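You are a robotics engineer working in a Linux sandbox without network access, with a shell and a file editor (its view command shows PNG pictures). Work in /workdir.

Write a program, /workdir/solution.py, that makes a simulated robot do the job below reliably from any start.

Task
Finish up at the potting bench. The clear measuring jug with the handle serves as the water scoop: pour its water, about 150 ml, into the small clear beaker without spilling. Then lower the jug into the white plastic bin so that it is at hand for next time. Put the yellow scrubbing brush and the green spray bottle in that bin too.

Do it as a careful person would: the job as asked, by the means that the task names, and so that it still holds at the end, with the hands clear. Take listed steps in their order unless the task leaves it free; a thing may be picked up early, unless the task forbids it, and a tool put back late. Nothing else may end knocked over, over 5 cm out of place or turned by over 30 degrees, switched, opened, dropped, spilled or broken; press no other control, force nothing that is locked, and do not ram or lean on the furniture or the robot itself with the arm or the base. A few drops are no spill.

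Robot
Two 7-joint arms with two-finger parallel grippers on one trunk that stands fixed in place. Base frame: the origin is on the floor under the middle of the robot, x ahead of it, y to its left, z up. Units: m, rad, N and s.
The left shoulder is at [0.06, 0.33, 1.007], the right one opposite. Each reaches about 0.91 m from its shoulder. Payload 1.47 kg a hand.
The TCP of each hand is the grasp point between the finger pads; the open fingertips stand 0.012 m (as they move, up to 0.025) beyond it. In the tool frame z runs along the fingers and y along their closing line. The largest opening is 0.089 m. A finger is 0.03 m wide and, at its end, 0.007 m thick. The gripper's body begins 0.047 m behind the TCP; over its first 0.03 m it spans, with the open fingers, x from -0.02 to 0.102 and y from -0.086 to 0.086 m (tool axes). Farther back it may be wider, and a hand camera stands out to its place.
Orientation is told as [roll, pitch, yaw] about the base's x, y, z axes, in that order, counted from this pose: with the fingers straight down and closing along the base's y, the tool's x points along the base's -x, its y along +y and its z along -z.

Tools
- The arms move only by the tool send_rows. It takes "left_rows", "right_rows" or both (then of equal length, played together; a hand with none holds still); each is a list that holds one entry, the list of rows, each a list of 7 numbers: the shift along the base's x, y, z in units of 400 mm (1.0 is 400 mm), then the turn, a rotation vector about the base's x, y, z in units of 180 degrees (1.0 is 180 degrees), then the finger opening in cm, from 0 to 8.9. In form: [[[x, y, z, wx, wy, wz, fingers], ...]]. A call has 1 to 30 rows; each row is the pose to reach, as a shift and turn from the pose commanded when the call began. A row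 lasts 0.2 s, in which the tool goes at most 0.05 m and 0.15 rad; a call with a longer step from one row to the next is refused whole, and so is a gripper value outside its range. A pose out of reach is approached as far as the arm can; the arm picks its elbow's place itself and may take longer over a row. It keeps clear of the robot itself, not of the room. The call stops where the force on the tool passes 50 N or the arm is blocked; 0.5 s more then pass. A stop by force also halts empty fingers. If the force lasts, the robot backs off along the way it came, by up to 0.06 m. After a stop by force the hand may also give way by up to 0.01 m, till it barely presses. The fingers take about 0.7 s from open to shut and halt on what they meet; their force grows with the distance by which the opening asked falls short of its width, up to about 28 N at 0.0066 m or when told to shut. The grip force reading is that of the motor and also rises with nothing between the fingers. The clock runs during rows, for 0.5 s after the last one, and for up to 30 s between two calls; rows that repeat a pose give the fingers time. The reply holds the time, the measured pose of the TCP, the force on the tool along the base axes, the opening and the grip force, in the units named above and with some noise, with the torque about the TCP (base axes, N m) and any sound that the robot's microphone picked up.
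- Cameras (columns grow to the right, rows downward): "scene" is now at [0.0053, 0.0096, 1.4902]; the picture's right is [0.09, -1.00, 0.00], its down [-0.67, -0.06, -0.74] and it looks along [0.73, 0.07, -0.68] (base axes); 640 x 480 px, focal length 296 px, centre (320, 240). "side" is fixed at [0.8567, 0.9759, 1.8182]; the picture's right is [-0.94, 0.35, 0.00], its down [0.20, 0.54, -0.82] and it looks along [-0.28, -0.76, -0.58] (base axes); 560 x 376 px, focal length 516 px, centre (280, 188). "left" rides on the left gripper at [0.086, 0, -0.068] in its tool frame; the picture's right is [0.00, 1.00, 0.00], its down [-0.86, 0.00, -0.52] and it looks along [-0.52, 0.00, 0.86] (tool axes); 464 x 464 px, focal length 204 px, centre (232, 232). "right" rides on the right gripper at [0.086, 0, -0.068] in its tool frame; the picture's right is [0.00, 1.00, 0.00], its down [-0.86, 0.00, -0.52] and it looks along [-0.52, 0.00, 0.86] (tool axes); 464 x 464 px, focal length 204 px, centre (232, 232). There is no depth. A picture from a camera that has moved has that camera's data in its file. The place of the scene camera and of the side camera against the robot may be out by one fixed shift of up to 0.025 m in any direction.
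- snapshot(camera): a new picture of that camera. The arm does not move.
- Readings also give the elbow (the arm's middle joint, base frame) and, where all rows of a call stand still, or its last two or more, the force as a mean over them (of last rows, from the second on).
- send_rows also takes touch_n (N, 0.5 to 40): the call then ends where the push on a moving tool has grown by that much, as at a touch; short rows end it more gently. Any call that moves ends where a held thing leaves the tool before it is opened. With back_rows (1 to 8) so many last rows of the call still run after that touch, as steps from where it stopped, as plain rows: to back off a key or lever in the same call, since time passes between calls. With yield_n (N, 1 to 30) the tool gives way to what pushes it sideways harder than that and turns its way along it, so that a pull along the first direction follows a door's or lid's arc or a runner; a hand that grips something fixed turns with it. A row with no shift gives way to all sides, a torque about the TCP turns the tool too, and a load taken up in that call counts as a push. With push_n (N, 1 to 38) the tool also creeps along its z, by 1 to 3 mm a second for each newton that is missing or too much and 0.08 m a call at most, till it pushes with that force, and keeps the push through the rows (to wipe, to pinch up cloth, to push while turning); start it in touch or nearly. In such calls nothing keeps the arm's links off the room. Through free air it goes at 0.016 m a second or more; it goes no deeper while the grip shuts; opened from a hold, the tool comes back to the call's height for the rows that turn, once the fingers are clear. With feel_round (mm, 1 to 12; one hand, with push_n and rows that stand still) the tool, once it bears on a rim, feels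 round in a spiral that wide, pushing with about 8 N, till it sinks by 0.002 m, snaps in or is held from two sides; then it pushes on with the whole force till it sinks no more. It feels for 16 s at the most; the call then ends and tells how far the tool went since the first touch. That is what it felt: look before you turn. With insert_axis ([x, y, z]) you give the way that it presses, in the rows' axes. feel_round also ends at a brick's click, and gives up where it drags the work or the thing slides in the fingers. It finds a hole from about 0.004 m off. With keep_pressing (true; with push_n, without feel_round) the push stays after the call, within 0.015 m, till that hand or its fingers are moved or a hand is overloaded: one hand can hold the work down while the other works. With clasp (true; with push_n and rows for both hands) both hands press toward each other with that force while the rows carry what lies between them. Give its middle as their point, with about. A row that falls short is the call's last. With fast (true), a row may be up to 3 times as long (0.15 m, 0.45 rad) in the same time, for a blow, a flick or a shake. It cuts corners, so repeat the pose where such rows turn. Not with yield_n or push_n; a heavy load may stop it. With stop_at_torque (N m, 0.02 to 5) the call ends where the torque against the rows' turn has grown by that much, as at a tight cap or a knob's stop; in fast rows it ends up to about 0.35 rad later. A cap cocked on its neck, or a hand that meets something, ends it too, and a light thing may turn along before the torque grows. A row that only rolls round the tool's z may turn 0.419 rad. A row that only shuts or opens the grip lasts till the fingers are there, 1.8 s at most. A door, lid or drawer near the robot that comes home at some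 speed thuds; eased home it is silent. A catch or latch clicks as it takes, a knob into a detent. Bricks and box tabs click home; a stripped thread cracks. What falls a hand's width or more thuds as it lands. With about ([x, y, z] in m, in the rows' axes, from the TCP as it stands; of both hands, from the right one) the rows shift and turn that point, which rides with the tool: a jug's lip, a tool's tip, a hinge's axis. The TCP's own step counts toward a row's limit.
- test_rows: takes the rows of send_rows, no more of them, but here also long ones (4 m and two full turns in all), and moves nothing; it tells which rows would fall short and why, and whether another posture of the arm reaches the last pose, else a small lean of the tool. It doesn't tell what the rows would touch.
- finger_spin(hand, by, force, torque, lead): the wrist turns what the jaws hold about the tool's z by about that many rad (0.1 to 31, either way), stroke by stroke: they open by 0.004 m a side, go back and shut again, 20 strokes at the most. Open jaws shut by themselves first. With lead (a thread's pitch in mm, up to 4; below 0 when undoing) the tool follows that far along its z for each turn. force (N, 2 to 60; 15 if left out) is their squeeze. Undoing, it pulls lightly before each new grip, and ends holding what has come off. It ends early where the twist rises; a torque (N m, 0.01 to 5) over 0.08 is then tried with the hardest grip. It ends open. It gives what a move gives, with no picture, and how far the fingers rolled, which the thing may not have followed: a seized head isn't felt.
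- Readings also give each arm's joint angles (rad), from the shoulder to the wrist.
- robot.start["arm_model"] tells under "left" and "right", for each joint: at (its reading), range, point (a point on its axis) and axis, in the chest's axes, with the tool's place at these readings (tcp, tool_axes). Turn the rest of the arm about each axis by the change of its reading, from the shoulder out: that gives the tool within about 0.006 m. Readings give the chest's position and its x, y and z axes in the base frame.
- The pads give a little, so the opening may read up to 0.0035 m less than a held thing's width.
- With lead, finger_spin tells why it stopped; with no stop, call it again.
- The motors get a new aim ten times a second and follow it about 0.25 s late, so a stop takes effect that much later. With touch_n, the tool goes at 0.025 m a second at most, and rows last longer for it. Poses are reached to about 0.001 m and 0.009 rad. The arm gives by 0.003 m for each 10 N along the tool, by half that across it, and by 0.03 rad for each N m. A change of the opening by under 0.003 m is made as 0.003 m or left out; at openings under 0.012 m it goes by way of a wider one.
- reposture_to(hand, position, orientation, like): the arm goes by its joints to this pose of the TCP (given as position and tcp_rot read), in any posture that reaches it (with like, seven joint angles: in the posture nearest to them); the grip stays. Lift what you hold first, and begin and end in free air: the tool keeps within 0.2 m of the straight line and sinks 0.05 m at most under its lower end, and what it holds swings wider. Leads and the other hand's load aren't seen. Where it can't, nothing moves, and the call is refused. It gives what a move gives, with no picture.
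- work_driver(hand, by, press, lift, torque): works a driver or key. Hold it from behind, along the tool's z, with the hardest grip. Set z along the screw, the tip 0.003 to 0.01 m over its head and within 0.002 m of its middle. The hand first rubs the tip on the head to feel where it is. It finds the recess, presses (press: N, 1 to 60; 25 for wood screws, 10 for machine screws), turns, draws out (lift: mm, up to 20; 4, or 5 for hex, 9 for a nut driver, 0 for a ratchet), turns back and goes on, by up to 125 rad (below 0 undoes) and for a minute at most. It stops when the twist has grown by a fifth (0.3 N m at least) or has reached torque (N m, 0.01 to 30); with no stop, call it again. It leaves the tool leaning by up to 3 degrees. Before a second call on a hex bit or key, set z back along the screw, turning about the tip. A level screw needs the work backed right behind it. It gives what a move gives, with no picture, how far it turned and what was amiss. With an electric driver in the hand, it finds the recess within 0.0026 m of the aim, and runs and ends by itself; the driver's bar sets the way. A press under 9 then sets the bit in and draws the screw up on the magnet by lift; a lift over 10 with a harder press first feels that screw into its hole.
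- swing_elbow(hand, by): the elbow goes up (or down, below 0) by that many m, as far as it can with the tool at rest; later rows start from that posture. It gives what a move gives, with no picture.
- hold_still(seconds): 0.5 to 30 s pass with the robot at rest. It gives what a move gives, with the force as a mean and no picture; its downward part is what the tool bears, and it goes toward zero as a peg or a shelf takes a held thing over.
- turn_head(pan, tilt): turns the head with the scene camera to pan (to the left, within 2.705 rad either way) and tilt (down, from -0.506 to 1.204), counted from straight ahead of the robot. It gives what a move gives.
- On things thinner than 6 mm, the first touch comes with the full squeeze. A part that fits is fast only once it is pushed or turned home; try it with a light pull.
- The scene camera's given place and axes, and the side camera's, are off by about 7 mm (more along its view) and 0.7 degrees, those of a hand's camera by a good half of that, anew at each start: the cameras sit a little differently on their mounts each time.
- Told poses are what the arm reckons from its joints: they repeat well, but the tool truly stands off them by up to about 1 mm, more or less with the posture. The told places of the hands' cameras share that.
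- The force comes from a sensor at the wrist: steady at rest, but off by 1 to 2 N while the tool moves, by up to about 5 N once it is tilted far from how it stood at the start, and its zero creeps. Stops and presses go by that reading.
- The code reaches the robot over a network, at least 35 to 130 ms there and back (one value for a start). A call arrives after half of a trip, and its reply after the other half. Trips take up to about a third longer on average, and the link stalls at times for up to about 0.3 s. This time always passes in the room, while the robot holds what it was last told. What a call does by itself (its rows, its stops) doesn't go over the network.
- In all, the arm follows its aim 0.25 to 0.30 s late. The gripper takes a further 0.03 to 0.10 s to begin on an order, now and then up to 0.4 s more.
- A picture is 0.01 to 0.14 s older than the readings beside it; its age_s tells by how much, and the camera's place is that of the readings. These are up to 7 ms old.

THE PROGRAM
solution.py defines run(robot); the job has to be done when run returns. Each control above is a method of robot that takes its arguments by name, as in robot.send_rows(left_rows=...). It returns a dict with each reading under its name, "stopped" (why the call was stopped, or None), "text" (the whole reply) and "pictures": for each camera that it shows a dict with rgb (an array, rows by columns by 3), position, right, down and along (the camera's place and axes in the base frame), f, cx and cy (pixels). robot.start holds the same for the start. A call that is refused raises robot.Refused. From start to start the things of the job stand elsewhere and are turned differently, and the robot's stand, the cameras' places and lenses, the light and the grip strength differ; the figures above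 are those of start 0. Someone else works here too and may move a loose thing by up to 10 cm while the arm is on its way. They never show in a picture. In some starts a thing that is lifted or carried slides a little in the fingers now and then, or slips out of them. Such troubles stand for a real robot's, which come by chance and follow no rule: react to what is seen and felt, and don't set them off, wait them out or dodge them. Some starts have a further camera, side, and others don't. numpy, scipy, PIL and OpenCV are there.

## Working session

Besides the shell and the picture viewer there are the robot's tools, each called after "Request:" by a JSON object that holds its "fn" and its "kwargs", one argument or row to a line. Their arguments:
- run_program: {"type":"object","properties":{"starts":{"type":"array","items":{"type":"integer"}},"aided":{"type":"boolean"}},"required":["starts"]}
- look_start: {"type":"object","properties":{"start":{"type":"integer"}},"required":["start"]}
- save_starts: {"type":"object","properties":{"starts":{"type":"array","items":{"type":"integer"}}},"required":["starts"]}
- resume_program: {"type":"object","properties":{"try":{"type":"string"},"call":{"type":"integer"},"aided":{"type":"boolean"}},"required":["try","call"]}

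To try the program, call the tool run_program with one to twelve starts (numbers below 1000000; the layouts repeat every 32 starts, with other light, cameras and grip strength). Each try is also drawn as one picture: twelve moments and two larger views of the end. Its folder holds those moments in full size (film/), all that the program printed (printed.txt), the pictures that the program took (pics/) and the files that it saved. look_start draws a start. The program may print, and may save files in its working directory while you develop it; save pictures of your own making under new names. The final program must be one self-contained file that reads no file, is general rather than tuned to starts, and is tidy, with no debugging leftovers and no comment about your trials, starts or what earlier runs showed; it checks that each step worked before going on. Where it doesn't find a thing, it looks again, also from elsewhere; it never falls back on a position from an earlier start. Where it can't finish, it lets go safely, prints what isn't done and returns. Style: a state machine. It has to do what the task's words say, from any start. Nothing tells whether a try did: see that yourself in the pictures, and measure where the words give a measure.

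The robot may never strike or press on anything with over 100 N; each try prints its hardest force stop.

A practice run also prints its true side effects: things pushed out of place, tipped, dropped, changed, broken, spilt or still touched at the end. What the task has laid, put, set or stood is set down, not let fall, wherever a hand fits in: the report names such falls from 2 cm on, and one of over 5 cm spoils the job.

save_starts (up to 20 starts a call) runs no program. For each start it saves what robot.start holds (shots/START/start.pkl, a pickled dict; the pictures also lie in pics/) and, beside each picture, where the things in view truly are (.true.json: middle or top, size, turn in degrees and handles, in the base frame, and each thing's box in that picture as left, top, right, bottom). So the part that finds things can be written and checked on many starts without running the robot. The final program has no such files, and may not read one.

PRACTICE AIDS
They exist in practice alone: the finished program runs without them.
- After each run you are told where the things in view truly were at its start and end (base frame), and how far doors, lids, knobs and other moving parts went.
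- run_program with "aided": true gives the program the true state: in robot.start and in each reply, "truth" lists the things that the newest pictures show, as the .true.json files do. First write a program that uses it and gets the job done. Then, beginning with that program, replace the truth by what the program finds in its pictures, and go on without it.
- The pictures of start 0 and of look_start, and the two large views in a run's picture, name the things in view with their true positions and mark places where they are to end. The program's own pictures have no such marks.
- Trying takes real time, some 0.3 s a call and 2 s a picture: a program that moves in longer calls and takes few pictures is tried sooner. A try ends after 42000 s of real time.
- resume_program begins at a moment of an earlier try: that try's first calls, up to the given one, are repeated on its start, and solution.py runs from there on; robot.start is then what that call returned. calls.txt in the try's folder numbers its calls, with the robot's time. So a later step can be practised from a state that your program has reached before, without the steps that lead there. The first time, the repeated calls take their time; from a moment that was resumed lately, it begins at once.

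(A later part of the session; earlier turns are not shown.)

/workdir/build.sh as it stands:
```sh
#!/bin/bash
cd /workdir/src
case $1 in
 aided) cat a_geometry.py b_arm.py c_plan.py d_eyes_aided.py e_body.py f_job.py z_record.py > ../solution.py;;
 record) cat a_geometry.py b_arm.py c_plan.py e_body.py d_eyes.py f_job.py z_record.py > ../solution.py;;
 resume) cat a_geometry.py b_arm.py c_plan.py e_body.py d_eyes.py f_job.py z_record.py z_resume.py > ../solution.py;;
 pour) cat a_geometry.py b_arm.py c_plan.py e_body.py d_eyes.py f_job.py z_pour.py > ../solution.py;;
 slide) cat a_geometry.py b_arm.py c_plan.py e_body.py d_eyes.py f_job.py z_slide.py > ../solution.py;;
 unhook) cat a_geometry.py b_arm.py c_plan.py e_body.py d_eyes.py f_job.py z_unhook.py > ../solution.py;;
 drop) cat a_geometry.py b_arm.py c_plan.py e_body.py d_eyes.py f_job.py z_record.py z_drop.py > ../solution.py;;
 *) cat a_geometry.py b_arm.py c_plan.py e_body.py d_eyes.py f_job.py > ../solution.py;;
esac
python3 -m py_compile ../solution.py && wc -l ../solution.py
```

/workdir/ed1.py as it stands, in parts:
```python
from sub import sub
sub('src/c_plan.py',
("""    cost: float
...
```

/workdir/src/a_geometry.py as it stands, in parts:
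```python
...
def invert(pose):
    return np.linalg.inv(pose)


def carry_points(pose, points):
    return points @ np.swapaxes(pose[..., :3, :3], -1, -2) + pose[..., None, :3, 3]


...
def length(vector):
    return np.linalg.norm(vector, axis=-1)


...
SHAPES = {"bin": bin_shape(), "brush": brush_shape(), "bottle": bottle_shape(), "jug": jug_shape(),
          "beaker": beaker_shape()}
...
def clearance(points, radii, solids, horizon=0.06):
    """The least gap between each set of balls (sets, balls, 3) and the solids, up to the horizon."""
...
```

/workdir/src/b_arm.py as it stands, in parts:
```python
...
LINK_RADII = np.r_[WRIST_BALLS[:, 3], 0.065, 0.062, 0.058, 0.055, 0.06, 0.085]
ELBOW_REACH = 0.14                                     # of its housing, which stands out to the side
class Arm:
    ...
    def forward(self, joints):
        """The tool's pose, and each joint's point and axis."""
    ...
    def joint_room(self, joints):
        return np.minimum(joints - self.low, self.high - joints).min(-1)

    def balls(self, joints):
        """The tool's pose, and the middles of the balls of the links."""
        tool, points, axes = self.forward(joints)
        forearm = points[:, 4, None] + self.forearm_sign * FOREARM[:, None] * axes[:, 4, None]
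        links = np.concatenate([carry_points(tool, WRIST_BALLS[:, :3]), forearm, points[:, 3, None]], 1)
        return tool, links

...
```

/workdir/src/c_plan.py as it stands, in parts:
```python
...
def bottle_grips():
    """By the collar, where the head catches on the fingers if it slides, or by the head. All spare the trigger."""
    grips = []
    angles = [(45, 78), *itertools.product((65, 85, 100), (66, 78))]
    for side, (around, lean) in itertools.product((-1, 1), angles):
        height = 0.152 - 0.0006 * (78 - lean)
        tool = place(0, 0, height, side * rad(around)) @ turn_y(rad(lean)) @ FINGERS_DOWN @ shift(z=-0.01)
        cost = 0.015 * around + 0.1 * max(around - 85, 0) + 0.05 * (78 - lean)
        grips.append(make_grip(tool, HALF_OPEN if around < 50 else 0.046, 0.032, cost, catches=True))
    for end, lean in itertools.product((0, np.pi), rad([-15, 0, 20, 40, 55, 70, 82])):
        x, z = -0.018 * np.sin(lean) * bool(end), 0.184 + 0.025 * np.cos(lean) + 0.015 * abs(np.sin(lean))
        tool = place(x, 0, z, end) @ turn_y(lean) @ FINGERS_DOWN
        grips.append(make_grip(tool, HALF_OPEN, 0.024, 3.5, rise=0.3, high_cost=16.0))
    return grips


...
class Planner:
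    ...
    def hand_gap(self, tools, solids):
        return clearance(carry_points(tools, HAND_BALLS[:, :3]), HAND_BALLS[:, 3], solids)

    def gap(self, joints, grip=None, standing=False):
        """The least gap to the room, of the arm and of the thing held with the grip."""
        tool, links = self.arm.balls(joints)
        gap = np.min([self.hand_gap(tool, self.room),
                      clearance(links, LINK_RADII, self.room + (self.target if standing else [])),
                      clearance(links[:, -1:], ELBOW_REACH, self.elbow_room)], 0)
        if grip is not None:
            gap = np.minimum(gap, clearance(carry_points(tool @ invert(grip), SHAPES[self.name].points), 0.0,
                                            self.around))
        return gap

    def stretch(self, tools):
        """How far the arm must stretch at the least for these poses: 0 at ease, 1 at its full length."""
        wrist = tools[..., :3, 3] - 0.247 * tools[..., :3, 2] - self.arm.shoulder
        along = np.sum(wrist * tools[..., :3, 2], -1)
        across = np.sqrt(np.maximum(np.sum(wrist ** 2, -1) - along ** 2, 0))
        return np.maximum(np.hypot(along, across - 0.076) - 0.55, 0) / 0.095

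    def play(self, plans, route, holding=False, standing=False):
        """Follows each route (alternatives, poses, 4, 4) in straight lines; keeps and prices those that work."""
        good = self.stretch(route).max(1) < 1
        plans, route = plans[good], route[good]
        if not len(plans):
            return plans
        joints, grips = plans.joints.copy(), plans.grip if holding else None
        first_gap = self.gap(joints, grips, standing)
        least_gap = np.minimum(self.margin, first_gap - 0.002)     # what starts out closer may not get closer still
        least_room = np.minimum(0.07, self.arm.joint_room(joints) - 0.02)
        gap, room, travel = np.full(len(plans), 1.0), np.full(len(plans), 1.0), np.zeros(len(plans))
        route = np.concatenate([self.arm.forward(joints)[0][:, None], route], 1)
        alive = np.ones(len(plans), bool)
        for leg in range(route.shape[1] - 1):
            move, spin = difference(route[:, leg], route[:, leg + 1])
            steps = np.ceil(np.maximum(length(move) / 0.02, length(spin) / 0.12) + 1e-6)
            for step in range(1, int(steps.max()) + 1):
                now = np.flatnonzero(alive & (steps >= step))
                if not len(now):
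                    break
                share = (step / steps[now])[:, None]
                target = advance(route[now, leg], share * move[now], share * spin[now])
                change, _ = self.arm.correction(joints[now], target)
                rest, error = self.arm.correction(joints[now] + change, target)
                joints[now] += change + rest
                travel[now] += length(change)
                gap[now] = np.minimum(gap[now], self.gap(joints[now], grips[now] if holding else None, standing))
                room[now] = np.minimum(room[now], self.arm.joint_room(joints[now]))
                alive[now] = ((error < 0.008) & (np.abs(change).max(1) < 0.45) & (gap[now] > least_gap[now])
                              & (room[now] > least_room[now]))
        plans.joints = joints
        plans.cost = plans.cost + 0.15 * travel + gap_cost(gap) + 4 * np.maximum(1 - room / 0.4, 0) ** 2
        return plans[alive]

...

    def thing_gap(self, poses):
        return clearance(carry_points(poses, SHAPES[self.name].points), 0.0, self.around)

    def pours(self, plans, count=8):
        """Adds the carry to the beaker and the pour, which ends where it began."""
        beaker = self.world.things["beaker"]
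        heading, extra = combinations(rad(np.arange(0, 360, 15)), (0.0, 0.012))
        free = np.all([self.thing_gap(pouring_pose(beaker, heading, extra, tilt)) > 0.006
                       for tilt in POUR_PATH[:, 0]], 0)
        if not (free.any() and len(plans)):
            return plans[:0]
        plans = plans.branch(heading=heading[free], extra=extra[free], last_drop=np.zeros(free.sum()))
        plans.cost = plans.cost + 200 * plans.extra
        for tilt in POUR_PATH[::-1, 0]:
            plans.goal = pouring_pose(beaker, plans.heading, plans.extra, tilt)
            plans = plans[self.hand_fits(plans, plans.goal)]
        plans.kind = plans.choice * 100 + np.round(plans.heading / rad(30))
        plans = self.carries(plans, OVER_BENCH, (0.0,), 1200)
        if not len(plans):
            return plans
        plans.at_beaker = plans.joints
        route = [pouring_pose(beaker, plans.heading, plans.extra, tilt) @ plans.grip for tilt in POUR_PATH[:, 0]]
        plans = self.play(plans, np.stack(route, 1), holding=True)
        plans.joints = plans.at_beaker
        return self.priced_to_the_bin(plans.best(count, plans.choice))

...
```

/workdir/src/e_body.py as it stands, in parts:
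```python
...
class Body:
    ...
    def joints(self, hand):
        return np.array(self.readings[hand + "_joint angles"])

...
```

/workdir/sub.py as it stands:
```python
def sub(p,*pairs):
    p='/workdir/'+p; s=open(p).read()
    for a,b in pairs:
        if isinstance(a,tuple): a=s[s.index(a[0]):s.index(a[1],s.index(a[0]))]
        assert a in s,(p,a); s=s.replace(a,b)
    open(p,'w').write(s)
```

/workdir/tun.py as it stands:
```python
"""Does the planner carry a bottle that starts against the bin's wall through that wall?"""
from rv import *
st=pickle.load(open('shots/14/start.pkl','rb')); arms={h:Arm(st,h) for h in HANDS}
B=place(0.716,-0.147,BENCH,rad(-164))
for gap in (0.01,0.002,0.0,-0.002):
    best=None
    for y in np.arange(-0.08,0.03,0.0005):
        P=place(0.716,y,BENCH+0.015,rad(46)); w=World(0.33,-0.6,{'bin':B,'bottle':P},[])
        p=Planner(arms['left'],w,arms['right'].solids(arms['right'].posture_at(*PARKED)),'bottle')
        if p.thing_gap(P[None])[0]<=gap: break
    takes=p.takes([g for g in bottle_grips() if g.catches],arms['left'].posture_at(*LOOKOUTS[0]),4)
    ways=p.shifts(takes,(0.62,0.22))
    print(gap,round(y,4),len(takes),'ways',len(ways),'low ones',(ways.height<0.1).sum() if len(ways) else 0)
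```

```bash
cd /workdir && export OMP_NUM_THREADS=1 && grep -n "\.gap(" src/*.py fake.py cov.py | grep -v "^src/z_"; python3 - <<'EOF'
from sub import sub
sub('src/c_plan.py',
(('    def gap(self, joints, grip=None, standing=False):','    def stretch(self'),
'''    def gap(self, joints, standing=False):
        """The arm's least gap to the room, and that of its links to the thing if this is still standing."""
        tool, links = self.arm.balls(joints)
        return np.min([self.hand_gap(tool, self.room),
                       clearance(links, LINK_RADII, self.room + (self.target if standing else [])),
                       clearance(links[:, -1:], ELBOW_REACH, self.elbow_room)], 0)

    def thing_gap(self, poses):
        return clearance(carry_points(poses, SHAPES[self.name].points), 0.0, self.around)

'''),
('''    def thing_gap(self, poses):
        return clearance(carry_points(poses, SHAPES[self.name].points), 0.0, self.around)

    def pours(''','''    def pours('''),
(('        """Follows each route (alternatives','        good = self.stretch(route)'),
'''        """Follows each route (alternatives, poses, 4, 4) in straight lines; keeps and prices those that work.

        What starts out too close may not get closer still, and a held thing must also get clear as it goes sideways.
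        """
'''),
(('        joints, grips = plans.joints.copy()','        least_room = '),
'''        joints = plans.joints.copy()
        route = np.concatenate([self.arm.forward(joints)[0][:, None], route], 1)
        least_gap = np.minimum(self.margin, self.gap(joints, standing) - 0.002)
        least_held = self.thing_gap(route[:, 0] @ invert(plans.grip)) - 0.002 if holding else least_gap
'''),
('''        route = np.concatenate([self.arm.forward(joints)[0][:, None], route], 1)
        alive =''','''        alive ='''),
(('                gap[now] = np.minimum(gap[now], self.gap(joints[now], grips','        plans.joints = joints\n'),
'''                arm_gap = self.gap(joints[now], standing)
                held_gap = self.thing_gap(target @ invert(plans.grip[now])) if holding else 1.0
                sideways = length((target - route[now, 0])[:, :2, 3])
                gap[now] = np.minimum(gap[now], np.minimum(arm_gap, held_gap))
                room[now] = np.minimum(room[now], self.arm.joint_room(joints[now]))
                alive[now] = ((error < 0.008) & (np.abs(change).max(1) < 0.45) & (room[now] > least_room[now])
                              & (arm_gap > least_gap[now])
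                              & (held_gap > np.minimum(self.margin, least_held[now] + 0.15 * sideways)))
'''),
('''    """By the collar, where the head catches on the fingers if it slides, or by the head. All spare the trigger."""
''','''    """By the collar, where the head catches on the fingers if it slides, or by the head. All spare the trigger.

    From well behind, the head's tail points at the palm; from the front, the trigger is close to a finger.
    """
'''),
("cost = 0.015 * around + 0.1 * max(around - 85, 0) + 0.05 * (78 - lean)","cost = {45: 1.8, 65: 0.9, 85: 1.3, 100: 3.0}[around] + 0.05 * (78 - lean)"),
)
EOF
sed -n '/def gap/,/def swing_gap/p' src/c_plan.py; ./build.sh; timeout 300 python3 tun.py; cat cov.py | head -30
```

```text
src/c_plan.py:187:        first_gap = self.gap(joints, grips, standing)
src/c_plan.py:206:                gap[now] = np.minimum(gap[now], self.gap(joints[now], grips[now] if holding else None, standing))
src/c_plan.py:218:        gap = np.minimum(self.gap(joints, standing=True), self.hand_gap(self.arm.forward(joints)[0], self.target))
src/c_plan.py:236:                need = np.minimum(0.04, np.minimum(self.gap(chain[0], standing=True),
src/c_plan.py:237:                                                   self.gap(chain[-1], standing=True)) - 0.005)
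src/c_plan.py:250:            plans = plans[self.gap(joints, standing=True) > self.margin]
def gap_cost(gap):
    return 5 * np.maximum(1 - gap / 0.03, 0) ** 2


def cell_of(poses, size=0.03):
    """A number that is the same for poses close together."""
    return (np.round(poses[:, :2, 3] / size) @ (1000, 10) + np.round(yaw_of(poses) / rad(60))).astype(int)


class Plans:
    """Alternatives that are played through together: arrays with one entry for each."""

    def __init__(self, **columns):
        self.__dict__.update(columns)

    def __len__(self):
        return len(self.cost)

    def __getitem__(self, index):
        return Plans(**{name: column[index] for name, column in vars(self).items()})

    def branch(self, **options):
        """Each alternative once with each of the options."""
        count = len(next(iter(options.values())))
        out = self[np.repeat(np.arange(len(self)), count)]
        vars(out).update({name: np.asarray(values)[np.tile(np.arange(count), len(self))]
                          for name, values in options.items()})
        return out

    def best(self, count, kinds=None, guess=0.0):
        """The cheapest ones, but spread over the kinds."""
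        cost = self.cost + guess
        order = np.argsort(cost)
        if kinds is not None:
            seen = {}
            rank = [next(seen.setdefault(kind, itertools.count())) for kind in kinds[order].tolist()]
            order = order[np.argsort(cost[order] + 0.7 * np.array(rank), kind="stable")]
        return self[order[:count]]


class Planner:
    """Plays moves through for one arm and one thing, in a world with the other arm at rest.

    A tight planner is content with narrower gaps, tries more grips, and rights a tilted thing only on its way.
    """

    def __init__(self, arm, world, other_arm, name=None, tight=False):
        self.arm, self.world, self.name, self.tight = arm, world, name, tight
        self.margin, self.breadth = (0.002, 4) if tight else (0.006, 1)
        self.around = world.obstacles(without=name) + other_arm + [arm.column()]
        self.room = self.around + [world.bench()] + arm.trunk()
        self.elbow_room = world.obstacles(without=name) + [world.bench()]
        self.target = solids_at(name, world.things[name]) if name in world.things else []

    def hand_gap(self, tools, solids):
        return clearance(carry_points(tools, HAND_BALLS[:, :3]), HAND_BALLS[:, 3], solids)

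    def gap(self, joints, standing=False):
        """The arm's least gap to the room, and that of its links to the thing if this is still standing."""
        tool, links = self.arm.balls(joints)
        return np.min([self.hand_gap(tool, self.room),
                       clearance(links, LINK_RADII, self.room + (self.target if standing else [])),
                       clearance(links[:, -1:], ELBOW_REACH, self.elbow_room)], 0)

    def thing_gap(self, poses):
        return clearance(carry_points(poses, SHAPES[self.name].points), 0.0, self.around)

    def stretch(self, tools):
        """How far the arm must stretch at the least for these poses: 0 at ease, 1 at its full length."""
        wrist = tools[..., :3, 3] - 0.247 * tools[..., :3, 2] - self.arm.shoulder
        along = np.sum(wrist * tools[..., :3, 2], -1)
        across = np.sqrt(np.maximum(np.sum(wrist ** 2, -1) - along ** 2, 0))
        return np.maximum(np.hypot(along, across - 0.076) - 0.55, 0) / 0.095

    def play(self, plans, route, holding=False, standing=False):
        """Follows each route (alternatives, poses, 4, 4) in straight lines; keeps and prices those that work.

        What starts out too close may not get closer still, and a held thing must also get clear as it goes sideways.
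        """
        good = self.stretch(route).max(1) < 1
        plans, route = plans[good], route[good]
        if not len(plans):
            return plans
        joints = plans.joints.copy()
        route = np.concatenate([self.arm.forward(joints)[0][:, None], route], 1)
        least_gap = np.minimum(self.margin, self.gap(joints, standing) - 0.002)
        least_held = self.thing_gap(route[:, 0] @ invert(plans.grip)) - 0.002 if holding else least_gap
        least_room = np.minimum(0.07, self.arm.joint_room(joints) - 0.02)
        gap, room, travel = np.full(len(plans), 1.0), np.full(len(plans), 1.0), np.zeros(len(plans))
        alive = np.ones(len(plans), bool)
        for leg in range(route.shape[1] - 1):
            move, spin = difference(route[:, leg], route[:, leg + 1])
            steps = np.ceil(np.maximum(length(move) / 0.02, length(spin) / 0.12) + 1e-6)
            for step in range(1, int(steps.max()) + 1):
                now = np.flatnonzero(alive & (steps >= step))
                if not len(now):
                    break
                share = (step / steps[now])[:, None]
                target = advance(route[now, leg], share * move[now], share * spin[now])
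                change, _ = self.arm.correction(joints[now], target)
                rest, error = self.arm.correction(joints[now] + change, target)
                joints[now] += change + rest
                travel[now] += length(change)
                arm_gap = self.gap(joints[now], standing)
                held_gap = self.thing_gap(target @ invert(plans.grip[now])) if holding else 1.0
                sideways = length((target - route[now, 0])[:, :2, 3])
                gap[now] = np.minimum(gap[now], np.minimum(arm_gap, held_gap))
                room[now] = np.minimum(room[now], self.arm.joint_room(joints[now]))
                alive[now] = ((error < 0.008) & (np.abs(change).max(1) < 0.45) & (room[now] > least_room[now])
                              & (arm_gap > least_gap[now])
                              & (held_gap > np.minimum(self.margin, least_held[now] + 0.15 * sideways)))
        plans.joints = joints
        plans.cost = plans.cost + 0.15 * travel + gap_cost(gap) + 4 * np.maximum(1 - room / 0.4, 0) ** 2
        return plans[alive]

    def swing_gap(self, start, end):
2088 ../solution.py
0.01 -0.007 4 ways 132 low ones 0
0.002 0.0015 4 ways 134 low ones 0
0.0 0.0035 4 ways 134 low ones 0
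-0.002 0.0055 4 ways 134 low ones 0
"""Which bottle grips does the fake run use, with a given set of angles? usage: cov.py "angles" seeds"""
import sys,re
src=open('/workdir/fake.py').read()
src=src.replace("s.ev+=[('head' if g.width<0.03 else 'collar')+h[0]","s.ev+=[('head' if g.width<0.03 else 'collar%d'%abs(round(np.degrees(np.arctan2(-g.tool[1,2],-g.tool[0,2])))))+h[0]")
exec(src)
```

```bash
cd /workdir && export OMP_NUM_THREADS=1 && (timeout 560 python3 cov.py 0 $(seq 0 15) > v/cov_a.txt 2>&1 & timeout 560 python3 cov.py 0 $(seq 16 31) > v/cov_b.txt 2>&1; wait); cat v/cov_a.txt v/cov_b.txt | cut -c1-170
```

```text
0 OK [1, 1, 1] [] ['collar65l[0.66 0.32]'] 1.3/7(1s) 2.3/5(1s) 2.1/2(0s) calls 92 rows 467 pics 43 15s
1 OK [1, 1, 1] [] ['collar65l[0.77 0.19]'] 1.1/9(2s) 3.6/7(1s) 2.2/2(0s) calls 91 rows 475 pics 44 16s
2 OK [1, 1, 1] [] ['collar65l[0.73 0.17]'] 2.4/9(2s) 1.8/6(2s) 2.7/3(0s) calls 91 rows 461 pics 44 17s
3 OK [1, 1, 1] [] ['collar85l[0.7  0.17]'] 1.1/6(2s) 1.8/4(1s) 1.3/1(0s) calls 90 rows 453 pics 44 20s
4 OK [1, 1, 1] [] ['collar85l[0.8  0.37]'] 2.3/12(1s) 3.8/7(1s) 2.3/2(0s) calls 89 rows 472 pics 44 9s
5 OK [1, 1, 1] [] ['collar65r[ 0.84 -0.03]'] 1.2/11(8s) 2.9/10(4s) 2.2/2(0s) calls 89 rows 469 pics 43 34s
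6 OK [1, 1, 1] [] ['collar100l[0.71 0.15]'] 1.9/11(3s) 2.6/9(2s) 3.6/4(0s) calls 93 rows 471 pics 44 27s
7 OK [1, 1, 2] [] ['collar45l[0.91 0.28]', 'collar65l[0.62 0.2 ]'] 1.6/11(29s) 1.2/9(8s) 1.0/1(0s) calls 118 rows 537 pics 56 66s
8 OK [1, 1, 1] [] ['collar65l[0.83 0.25]'] 4.6/12(3s) 2.6/7(1s) 3.2/3(0s) calls 92 rows 496 pics 44 14s
9 OK [1, 1, 1] [] ['collar45l[0.63 0.22]'] 1.2/7(2s) 1.2/5(1s) 1.4/1(0s) calls 90 rows 439 pics 44 19s
10 OK [2, 1, 1] [] ['collar65l[0.76 0.19]'] 1.3/6(3s) 1.8/5(1s) 1.4/1(0s) calls 113 rows 520 pics 55 32s
11 OK [1, 1, 1] [] ['collar65l[0.79 0.16]'] 1.9/11(1s) 2.5/7(1s) 2.3/2(0s) calls 90 rows 451 pics 44 10s
12 OK [1, 1, 1] [] ['collar65l[0.66 0.23]'] 1.8/7(3s) 2.1/5(2s) 1.7/2(0s) calls 92 rows 497 pics 43 24s
13 OK [1, 1, 1] [] ['collar100l[0.61 0.17]'] 1.3/11(2s) 4.4/9(1s) 1.6/2(0s) calls 93 rows 482 pics 43 21s
14 OK [1, 1, 1] [] ['collar65l[0.68 0.39]'] 2.1/8(2s) 1.2/5(0s) 3.0/3(0s) calls 91 rows 479 pics 44 17s
15 OK [1, 1, 2] [] ['headl[0.86 0.36]', 'collar65l[0.55 0.28]'] 1.5/9(2s) 1.8/7(1s) 2.1/2(0s) calls 115 rows 569 pics 55 21s
16 OK [1, 1, 1] [] ['collar100l[0.71 0.29]'] 1.4/11(7s) 3.4/8(1s) 1.5/1(0s) calls 90 rows 468 pics 44 22s
17 OK [1, 1, 1] [] ['collar65l[0.6  0.26]'] 1.2/10(3s) 1.8/4(1s) 1.3/1(0s) calls 90 rows 458 pics 44 22s
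18 OK [1, 1, 1] [] ['collar65l[0.88 0.3 ]'] 1.2/11(3s) 5.4/9(1s) 2.8/3(0s) calls 89 rows 461 pics 44 16s
19 OK [1, 1, 1] [] ['collar85l[0.7  0.38]'] 1.1/7(3s) 1.6/5(1s) 1.8/2(0s) calls 92 rows 493 pics 44 28s
20 OK [1, 1, 1] [] ['collar85l[0.81 0.33]'] 1.1/5(4s) 1.1/4(2s) 1.0/1(0s) calls 89 rows 444 pics 44 26s
21 OK [1, 1, 1] [] ['collar45l[0.85 0.34]'] 1.9/11(4s) 5.0/9(1s) 1.7/2(0s) calls 90 rows 484 pics 44 18s
22 OK [1, 1, 1] [] ['collar65r[0.67 0.14]'] 1.6/7(3s) 1.1/5(1s) 2.4/2(0s) calls 91 rows 469 pics 44 20s
23 OK [1, 1, 1] [] ['collar85l[0.76 0.24]'] 3.5/10(2s) 2.8/6(1s) 2.6/3(0s) calls 91 rows 471 pics 44 17s
24 OK [1, 1, 1] [] ['collar65l[0.69 0.22]'] 1.5/8(2s) 4.3/7(2s) 1.2/1(0s) calls 89 rows 472 pics 43 25s
25 OK [1, 1, 1] [] ['collar85l[0.8  0.35]'] 1.1/8(3s) 1.9/6(2s) 1.7/2(0s) calls 91 rows 472 pics 44 21s
26 OK [1, 1, 1] [] ['collar65r[0.66 0.1 ]'] 3.1/10(3s) 1.3/6(2s) 1.8/2(0s) calls 92 rows 486 pics 44 19s
27 OK [1, 1, 1] [] ['collar65r[0.58 0.26]'] 1.7/10(3s) 1.3/6(3s) 1.7/2(0s) calls 90 rows 459 pics 44 25s
28 OK [1, 1, 1] [] ['collar65l[0.72 0.29]'] 1.7/8(3s) 1.1/6(0s) 4.1/4(0s) calls 91 rows 479 pics 44 17s
29 OK [1, 1, 1] [] ['collar65l[0.75 0.36]'] 1.1/10(2s) 5.5/8(1s) 1.3/1(0s) calls 89 rows 457 pics 44 17s
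30 OK [1, 1, 2] [] ['headl[0.9  0.31]', 'collar65l[0.63 0.2 ]'] 1.7/12(28s) 2.5/10(6s) 1.1/1(0s) calls 113 rows 526 pics 55 64s
31 OK [1, 1, 1] [] ['collar100l[0.86 0.15]'] 1.6/10(7s) 2.7/7(1s) 1.6/2(0s) calls 93 rows 510 pics 44 21s
```

```bash
cd /workdir && ./build.sh && awk 'length>120' solution.py | wc -l && grep -n "open(\|json\|pickle\|truth" solution.py; cp solution.py old/solution_v12_plain.py; rm -rf old/src_v12; cp -r src old/src_v12; python3 -m pyflakes solution.py 2>&1 | head
```

```text
2088 ../solution.py
0
python3.13: No module named pyflakes
```

Request:
{"fn": "run_program", "kwargs": {
  "starts": [3393,3402,3404,3405,3406,3407,3408,3409,3410,3411,3412,3413]
}}

```text
start 3393: the program ran to its end; ended at 252 s after 135 calls; force stops 0; side effects: none; picture: runs/041_start3393/film.png
truly, at the start (base frame, m): measuring jug middle [0.522, 0.221, 0.972], turned -42.0 degrees; lab beaker middle [0.47, -0.031, 0.947], turned -121.0 degrees; linen basket middle [0.751, -0.135, 0.95], turned -94.0 degrees; bench brush middle [0.607, -0.435, 0.942], turned -10.0 degrees; plant mister middle [0.775, 0.194, 1.012], turned -126.0 degrees
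truly, at the end (base frame, m): measuring jug middle [0.703, -0.095, 0.976], turned 180.0 degrees; lab beaker middle [0.47, -0.031, 0.947], turned -121.0 degrees; linen basket middle [0.751, -0.135, 0.95], turned -94.0 degrees; bench brush middle [0.826, -0.201, 0.946], turned 26.0 degrees; plant mister middle [0.644, -0.195, 1.016], turned -125.0 degrees; plant mister trigger middle [0.661, -0.17, 1.084], turned to -0.0 degrees (shut 0.0, open 20.0)
truly, parts that move: plant mister trigger turns from 0 (shut) to 20 (open) degrees: -0 at the start, -0 to -0 on the way, -0 at the end
Done: the water is in the beaker; the jug, the brush and the spray bottle are in the bin.

start 3402: the program ran to its end; ended at 311 s after 169 calls; force stops 0; side effects: none; picture: runs/041_start3402/film.png
truly, at the start (base frame, m): measuring jug middle [0.577, 0.065, 0.972], turned 12.0 degrees; lab beaker middle [0.446, -0.092, 0.947], turned -57.0 degrees; linen basket middle [0.709, -0.237, 0.95], turned -169.0 degrees; bench brush middle [0.434, -0.398, 0.942], turned 127.0 degrees; plant mister middle [0.763, 0.19, 1.012], turned 139.0 degrees; plant mister trigger middle [0.787, 0.171, 1.08], turned to -0.0 degrees (shut 0.0, open 20.0)
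truly, at the end (base frame, m): measuring jug middle [0.628, -0.19, 0.976], turned 129.0 degrees; lab beaker middle [0.446, -0.092, 0.947], turned -57.0 degrees; linen basket middle [0.709, -0.237, 0.95], turned -168.0 degrees; bench brush middle [0.686, -0.339, 0.946], turned -138.0 degrees; plant mister middle [0.765, -0.121, 1.016], turned 73.0 degrees
truly, parts that move: plant mister trigger turns from 0 (shut) to 20 (open) degrees: -0 at the start, -0 to -0 on the way, -0 at the end
Done: the water is in the beaker; the jug, the brush and the spray bottle are in the bin.

start 3404: the program ran to its end; ended at 257 s after 138 calls; force stops 0; side effects: none; picture: runs/041_start3404/film.png
truly, at the start (base frame, m): measuring jug middle [0.449, 0.365, 0.972], turned -116.0 degrees; lab beaker middle [0.407, -0.083, 0.947], turned 23.0 degrees; linen basket middle [0.722, -0.293, 0.95], turned 64.0 degrees; bench brush middle [0.391, -0.26, 0.942], turned -106.0 degrees; plant mister middle [0.654, 0.239, 1.012], turned -70.0 degrees; plant mister trigger middle [0.644, 0.268, 1.08], turned to -0.0 degrees (shut 0.0, open 20.0)
truly, at the end (base frame, m): measuring jug middle [0.693, -0.22, 0.976], turned 119.0 degrees; lab beaker middle [0.407, -0.083, 0.947], turned 23.0 degrees; linen basket middle [0.722, -0.293, 0.95], turned 64.0 degrees; bench brush middle [0.773, -0.367, 0.946], turned 34.0 degrees; plant mister middle [0.603, -0.274, 1.016], turned -117.0 degrees; plant mister trigger middle [0.617, -0.247, 1.084], turned to -0.0 degrees (shut 0.0, open 20.0)
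truly, parts that move: plant mister trigger turns from 0 (shut) to 20 (open) degrees: -0 at the start, -0 to -0 on the way, -0 at the end
Done: the water is in the beaker; the jug, the brush and the spray bottle are in the bin.

start 3405: the program ran to its end; ended at 267 s after 139 calls; force stops 0; side effects: none; picture: runs/041_start3405/film.png
truly, at the start (base frame, m): measuring jug middle [0.429, 0.185, 0.972], turned -171.0 degrees; lab beaker middle [0.382, 0.053, 0.947], turned 80.0 degrees; linen basket middle [0.698, -0.072, 0.95], turned 92.0 degrees; bench brush middle [0.408, -0.329, 0.942], turned -175.0 degrees; plant mister middle [0.599, 0.173, 1.012], turned -33.0 degrees; plant mister trigger middle [0.573, 0.189, 1.08], turned to -0.0 degrees (shut 0.0, open 20.0)
truly, at the end (base frame, m): measuring jug middle [0.643, -0.026, 0.976], turned 148.0 degrees; lab beaker middle [0.382, 0.053, 0.947], turned 80.0 degrees; linen basket middle [0.698, -0.072, 0.95], turned 92.0 degrees; bench brush middle [0.783, -0.137, 0.946], turned 32.0 degrees; plant mister middle [0.591, -0.152, 1.016], turned -91.0 degrees; plant mister trigger middle [0.592, -0.121, 1.084], turned to -0.0 degrees (shut 0.0, open 20.0)
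truly, parts that move: plant mister trigger turns from 0 (shut) to 20 (open) degrees: -0 at the start, -0 to -0 on the way, -0 at the end
Done: the water is in the beaker; the jug, the brush and the spray bottle are in the bin.

start 3406: the program ran to its end; ended at 243 s after 135 calls; force stops 0; side effects: none; picture: runs/041_start3406/film.png
truly, at the start (base frame, m): measuring jug middle [0.473, 0.249, 0.972], turned -148.0 degrees; lab beaker middle [0.42, 0.073, 0.947], turned 29.0 degrees; linen basket middle [0.716, -0.147, 0.95], turned -164.0 degrees; bench brush middle [0.394, -0.24, 0.942], turned 106.0 degrees; plant mister middle [0.68, 0.379, 1.012], turned 73.0 degrees
truly, at the end (base frame, m): measuring jug middle [0.651, -0.111, 0.976], turned 144.0 degrees; lab beaker middle [0.42, 0.073, 0.947], turned 29.0 degrees; linen basket middle [0.716, -0.147, 0.95], turned -164.0 degrees; bench brush middle [0.71, -0.251, 0.946], turned -135.0 degrees; plant mister middle [0.755, -0.03, 1.016], turned 47.0 degrees
truly, parts that move: plant mister trigger turns from 0 (shut) to 20 (open) degrees: -0 at the start, -0 to -0 on the way, -0 at the end
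Done: the water is in the beaker; the jug, the brush and the spray bottle are in the bin.

start 3407: the program ran to its end; ended at 317 s after 170 calls; force stops 0; side effects: none; picture: runs/041_start3407/film.png
truly, at the start (base frame, m): measuring jug middle [0.414, 0.153, 0.972], turned -106.0 degrees; lab beaker middle [0.62, 0.176, 0.947], turned 156.0 degrees; linen basket middle [0.739, -0.063, 0.95], turned 92.0 degrees; bench brush middle [0.478, -0.437, 0.942], turned 33.0 degrees; plant mister middle [0.856, 0.36, 1.012], turned 7.0 degrees
truly, at the end (base frame, m): measuring jug middle [0.679, 0.004, 0.976], turned 151.0 degrees; lab beaker middle [0.62, 0.176, 0.947], turned 156.0 degrees; linen basket middle [0.739, -0.063, 0.95], turned 92.0 degrees; bench brush middle [0.698, -0.126, 0.946], turned 33.0 degrees; plant mister middle [0.856, 0.017, 1.016], turned 63.0 degrees
truly, parts that move: plant mister trigger turns from 0 (shut) to 20 (open) degrees: -0 at the start, -0 to -0 on the way, -0 at the end
Done: the water is in the beaker; the jug, the brush and the spray bottle are in the bin.

start 3408: the program ran to its end; ended at 273 s after 146 calls; force stops 0; side effects: none; picture: runs/041_start3408/film.png
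truly, at the start (base frame, m): measuring jug middle [0.445, 0.277, 0.972], turned 67.0 degrees; lab beaker middle [0.405, -0.068, 0.947], turned 40.0 degrees; linen basket middle [0.734, -0.18, 0.95], turned -75.0 degrees; bench brush middle [0.398, -0.276, 0.942], turned 94.0 degrees; plant mister middle [0.705, 0.287, 1.012], turned -12.0 degrees; plant mister trigger middle [0.675, 0.293, 1.08], turned to -0.0 degrees (shut 0.0, open 20.0)
truly, at the end (base frame, m): measuring jug middle [0.66, -0.13, 0.976], turned 163.0 degrees; lab beaker middle [0.405, -0.068, 0.947], turned 40.0 degrees; linen basket middle [0.734, -0.18, 0.95], turned -75.0 degrees; bench brush middle [0.691, -0.26, 0.946], turned -136.0 degrees; plant mister middle [0.823, -0.066, 1.016], turned -142.0 degrees
truly, parts that move: plant mister trigger turns from 0 (shut) to 20 (open) degrees: -0 at the start, -0 to -0 on the way, -0 at the end
The spray bottle has hooked onto a finger.
Done: the water is in the beaker; the jug, the brush and the spray bottle are in the bin.

start 3409: the program ran to its end; ended at 384 s after 207 calls; force stops 0; side effects: none; picture: runs/041_start3409/film.png
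truly, at the start (base frame, m): measuring jug middle [0.42, 0.252, 0.972], turned -71.0 degrees; lab beaker middle [0.407, -0.09, 0.947], turned 139.0 degrees; linen basket middle [0.711, -0.161, 0.95], turned 178.0 degrees; bench brush middle [0.498, -0.249, 0.942], turned 81.0 degrees; plant mister middle [0.61, 0.259, 1.012], turned -154.0 degrees; plant mister trigger middle [0.637, 0.272, 1.08], turned to -0.0 degrees (shut 0.0, open 20.0)
truly, at the end (base frame, m): measuring jug middle [0.689, -0.055, 0.976], turned 142.0 degrees; lab beaker middle [0.407, -0.09, 0.947], turned 139.0 degrees; linen basket middle [0.711, -0.161, 0.95], turned 178.0 degrees; bench brush middle [0.674, -0.223, 0.946], turned 58.0 degrees; plant mister middle [0.787, -0.294, 1.016], turned 179.0 degrees
truly, parts that move: plant mister trigger turns from 0 (shut) to 20 (open) degrees: -0 at the start, -0 to -0 on the way, -0 at the end
Trouble in pour: the jug has turned in the fingers.
Trouble in approach: the brush has been moved.
Done: the water is in the beaker; the jug, the brush and the spray bottle are in the bin.

start 3410: the program ran to its end; ended at 250 s after 134 calls; force stops 0; side effects: none; picture: runs/041_start3410/film.png
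truly, at the start (base frame, m): measuring jug middle [0.55, 0.173, 0.972], turned 121.0 degrees; lab beaker middle [0.407, -0.198, 0.947], turned 178.0 degrees; linen basket middle [0.74, -0.115, 0.95], turned 84.0 degrees; bench brush middle [0.451, -0.386, 0.942], turned 147.0 degrees; plant mister middle [0.877, 0.291, 1.012], turned 90.0 degrees
truly, at the end (base frame, m): measuring jug middle [0.689, -0.035, 0.976], turned 145.0 degrees; lab beaker middle [0.407, -0.198, 0.947], turned 178.0 degrees; linen basket middle [0.74, -0.115, 0.95], turned 84.0 degrees; bench brush middle [0.817, -0.167, 0.946], turned 24.0 degrees; plant mister middle [0.605, -0.183, 1.016], turned 56.0 degrees; plant mister trigger middle [0.588, -0.208, 1.084], turned to -0.0 degrees (shut 0.0, open 20.0)
truly, parts that move: plant mister trigger turns from 0 (shut) to 20 (open) degrees: -0 at the start, -0 to -0 on the way, -0 at the end
Done: the water is in the beaker; the jug, the brush and the spray bottle are in the bin.

start 3411: the program ran to its end; ended at 230 s after 122 calls; force stops 0; side effects: none; picture: runs/041_start3411/film.png
truly, at the start (base frame, m): measuring jug middle [0.449, 0.356, 0.972], turned -87.0 degrees; lab beaker middle [0.48, 0.164, 0.947], turned 56.0 degrees; linen basket middle [0.713, 0.064, 0.95], turned 175.0 degrees; bench brush middle [0.448, -0.376, 0.942], turned -32.0 degrees; plant mister middle [0.694, 0.384, 1.012], turned -44.0 degrees; plant mister trigger middle [0.672, 0.405, 1.08], turned to -0.0 degrees (shut 0.0, open 20.0)
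truly, at the end (base frame, m): measuring jug middle [0.697, 0.144, 0.976], turned 139.0 degrees; lab beaker middle [0.48, 0.164, 0.947], turned 56.0 degrees; linen basket middle [0.714, 0.058, 0.95], turned 175.0 degrees; bench brush middle [0.696, -0.016, 0.946], turned 25.0 degrees; plant mister middle [0.794, 0.483, 0.922], turned -39.0 degrees
truly, parts that move: plant mister trigger turns from 0 (shut) to 20 (open) degrees: -0 at the start, -0 to -0 on the way, -0 at the end
Trouble in bring: the left hand was stopped: stopped in row 12 (left hand): the held thing left the tool; the commanded pose is now the measured one.
Not done: the spray bottle is not in the bin (no hand could take it there).

start 3412: the program ran to its end; ended at 243 s after 133 calls; force stops 0; side effects: none; picture: runs/041_start3412/film.png
truly, at the start (base frame, m): measuring jug middle [0.517, 0.294, 0.972], turned 114.0 degrees; lab beaker middle [0.343, 0.016, 0.947], turned -87.0 degrees; linen basket middle [0.628, -0.074, 0.95], turned -169.0 degrees; bench brush middle [0.488, -0.418, 0.942], turned 82.0 degrees; plant mister middle [0.807, 0.329, 1.012], turned 36.0 degrees
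truly, at the end (base frame, m): measuring jug middle [0.568, -0.027, 0.976], turned 102.0 degrees; lab beaker middle [0.343, 0.016, 0.947], turned -87.0 degrees; linen basket middle [0.628, -0.074, 0.95], turned -169.0 degrees; bench brush middle [0.686, -0.126, 0.946], turned 71.0 degrees; plant mister middle [0.66, 0.048, 1.016], turned 13.0 degrees; plant mister trigger middle [0.631, 0.041, 1.084], turned to -0.0 degrees (shut 0.0, open 20.0)
truly, parts that move: plant mister trigger turns from 0 (shut) to 20 (open) degrees: -0 at the start, -0 to -0 on the way, -0 at the end
Done: the water is in the beaker; the jug, the brush and the spray bottle are in the bin.

start 3413: the program ran to its end; ended at 239 s after 134 calls; force stops 0; side effects: none; picture: runs/041_start3413/film.png
truly, at the start (base frame, m): measuring jug middle [0.497, 0.352, 0.972], turned -126.0 degrees; lab beaker middle [0.652, 0.149, 0.947], turned -118.0 degrees; linen basket middle [0.767, -0.106, 0.95], turned 96.0 degrees; bench brush middle [0.521, -0.321, 0.942], turned 87.0 degrees; plant mister middle [0.853, 0.341, 1.012], turned -176.0 degrees
truly, at the end (base frame, m): measuring jug middle [0.679, -0.074, 0.976], turned 123.0 degrees; lab beaker middle [0.652, 0.149, 0.947], turned -118.0 degrees; linen basket middle [0.767, -0.106, 0.95], turned 96.0 degrees; bench brush middle [0.837, -0.164, 0.946], turned 35.0 degrees; plant mister middle [0.813, -0.027, 1.016], turned 154.0 degrees
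truly, parts that move: plant mister trigger turns from 0 (shut) to 20 (open) degrees: -0 at the start, -0 to -0 on the way, -0 at the end
Done: the water is in the beaker; the jug, the brush and the spray bottle are in the bin.
```

View /workdir/runs/041_start3411/film.png

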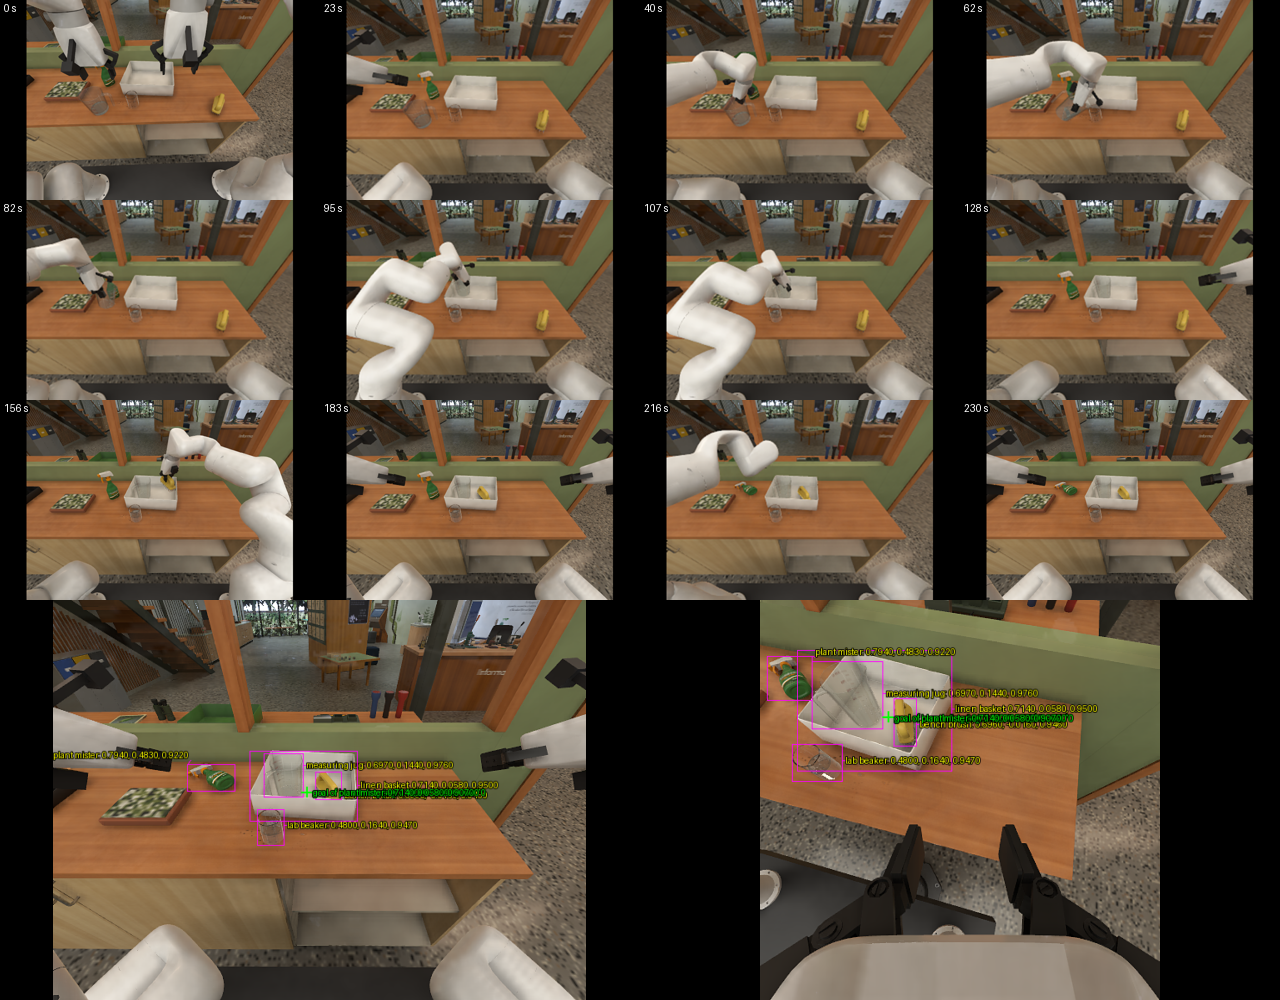

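```bash
cd /workdir && tail -32 runs/041_start3411/calls.txt; ls runs/041_start3411/pics | grep png | tail -12; cat src/a_geometry.py | sed -n 1,140p
```

```text
91 182.8 s send_rows
92 182.8 s snapshot
93 182.9 s snapshot
94 183.0 s snapshot
95 187.9 s reposture_to
96 188.7 s send_rows
97 189.8 s hold_still
98 193.7 s reposture_to
99 193.8 s snapshot
100 195.6 s send_rows
101 195.7 s snapshot
102 199.4 s send_rows
103 201.0 s hold_still
104 203.0 s send_rows
105 204.1 s hold_still
106 204.1 s snapshot
107 205.7 s send_rows
108 207.3 s hold_still
109 207.4 s snapshot
110 210.5 s send_rows
111 210.6 s snapshot
112 214.2 s send_rows
113 215.7 s hold_still
114 216.9 s send_rows
115 218.0 s hold_still
116 220.4 s send_rows
117 224.6 s reposture_to
118 226.7 s send_rows
119 229.5 s send_rows
120 229.5 s snapshot
121 229.6 s snapshot
122 229.7 s snapshot
108_right.png
113_left.png
114_right.png
115_scene.png
121_left.png
123_left.png
129_left.png
132_left.png
134_left.png
145_left.png
146_right.png
147_scene.png
"""Potting bench: pour the jug's water into the beaker, then put jug, brush and spray bottle in the bin.

The things are found by fitting their known shapes to the camera pictures. Every move is first played
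through on a model of the arm, to keep it within reach and clear of the room. A state machine (Job)
runs the steps, checks each one, and goes back to looking whenever a check fails.
"""
import itertools
from contextlib import suppress
from dataclasses import dataclass, field, replace

import cv2
import numpy as np
from scipy import ndimage
from scipy.spatial.transform import Rotation

BENCH = 0.90          # height of the bench top
BENCH_DEPTH = 0.60
BIN_FLOOR = 0.004     # thickness of the bin's floor
HANDS = ("left", "right")
rad = np.radians


# ---------------------------------------------------------------- poses (4 x 4, in batches)

def shift(x=0.0, y=0.0, z=0.0):
    xyz = np.stack(np.broadcast_arrays(x, y, z), -1)
    out = np.tile(np.eye(4), xyz.shape[:-1] + (1, 1))
    out[..., :3, 3] = xyz
    return out


def turn(vector):
    vector = np.asarray(vector, float)
    out = np.tile(np.eye(4), vector.shape[:-1] + (1, 1))
    out[..., :3, :3] = Rotation.from_rotvec(vector.reshape(-1, 3)).as_matrix().reshape(vector.shape + (3,))
    return out


def turn_x(angle):
    return turn(np.multiply.outer(angle, (1, 0, 0)))


def turn_y(angle):
    return turn(np.multiply.outer(angle, (0, 1, 0)))


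def turn_z(angle):
    return turn(np.multiply.outer(angle, (0, 0, 1)))


def place(x, y, z, yaw=0.0):
    return shift(x, y, z) @ turn_z(yaw)


def invert(pose):
    return np.linalg.inv(pose)


def carry_points(pose, points):
    return points @ np.swapaxes(pose[..., :3, :3], -1, -2) + pose[..., None, :3, 3]


def difference(start, end):
    """The shift and the rotation vector, in base axes, that lead from one pose to another."""
    spin = end[..., :3, :3] @ np.swapaxes(start[..., :3, :3], -1, -2)
    vector = Rotation.from_matrix(spin.reshape(-1, 3, 3)).as_rotvec().reshape(spin.shape[:-1])
    return end[..., :3, 3] - start[..., :3, 3], vector


def advance(start, move, spin):
    out = turn(spin) @ start
    out[..., :3, 3] = start[..., :3, 3] + move
    return out


def has_moved(before, now, distance, angle):
    move, spin = difference(before, now)
    return length(move) > distance or length(spin) > angle


def yaw_of(pose):
    return np.arctan2(pose[..., 1, 0], pose[..., 0, 0])


def tilt_of(pose):
    return np.arccos(np.clip(pose[..., 2, 2], -1, 1))


def has_fallen(pose):
    return tilt_of(pose) > rad(40)


def wrap(angle):
    return (angle + np.pi) % (2 * np.pi) - np.pi


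def length(vector):
    return np.linalg.norm(vector, axis=-1)


def combinations(*values):
    return np.array(list(itertools.product(*values)), float).T


FINGERS_DOWN = turn_y(np.pi)


# ---------------------------------------------------------------- the things' shapes

def ring(z, a, b=None, count=16, x=0.0):
    angle = np.linspace(0, 2 * np.pi, count, endpoint=False)
    return np.c_[x + a * np.cos(angle), (b or a) * np.sin(angle), np.full(count, z)]


def prism(outline, half_width):
    """An outline in the xz plane, drawn out along y."""
    return np.array([(x, side * half_width, z) for x, z in outline for side in (-1, 1)])


def rod(start, end, radius):
    ball = np.vstack([ring(radius * np.sin(a), radius * np.cos(a), count=8) for a in rad([-65, -25, 0, 25, 65])])
    return np.vstack([ball + start, ball + end])


def line(corners, step):
    """Evenly spaced points along a chain of corners."""
    corners = np.asarray(corners, float)
    run = np.r_[0, np.cumsum(length(np.diff(corners, axis=0)))]
    at = np.linspace(0, run[-1], int(run[-1] / step) + 2)
    return np.stack([np.interp(at, run, column) for column in corners.T], -1)


def thin_out(points, count):
    chosen = [int(np.argmax(length(points - points.mean(0))))]
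    distance = length(points - points[chosen[0]])
    while len(chosen) < count:
        chosen.append(int(np.argmax(distance)))
        distance = np.minimum(distance, length(points - points[chosen[-1]]))
    return points[chosen]
```

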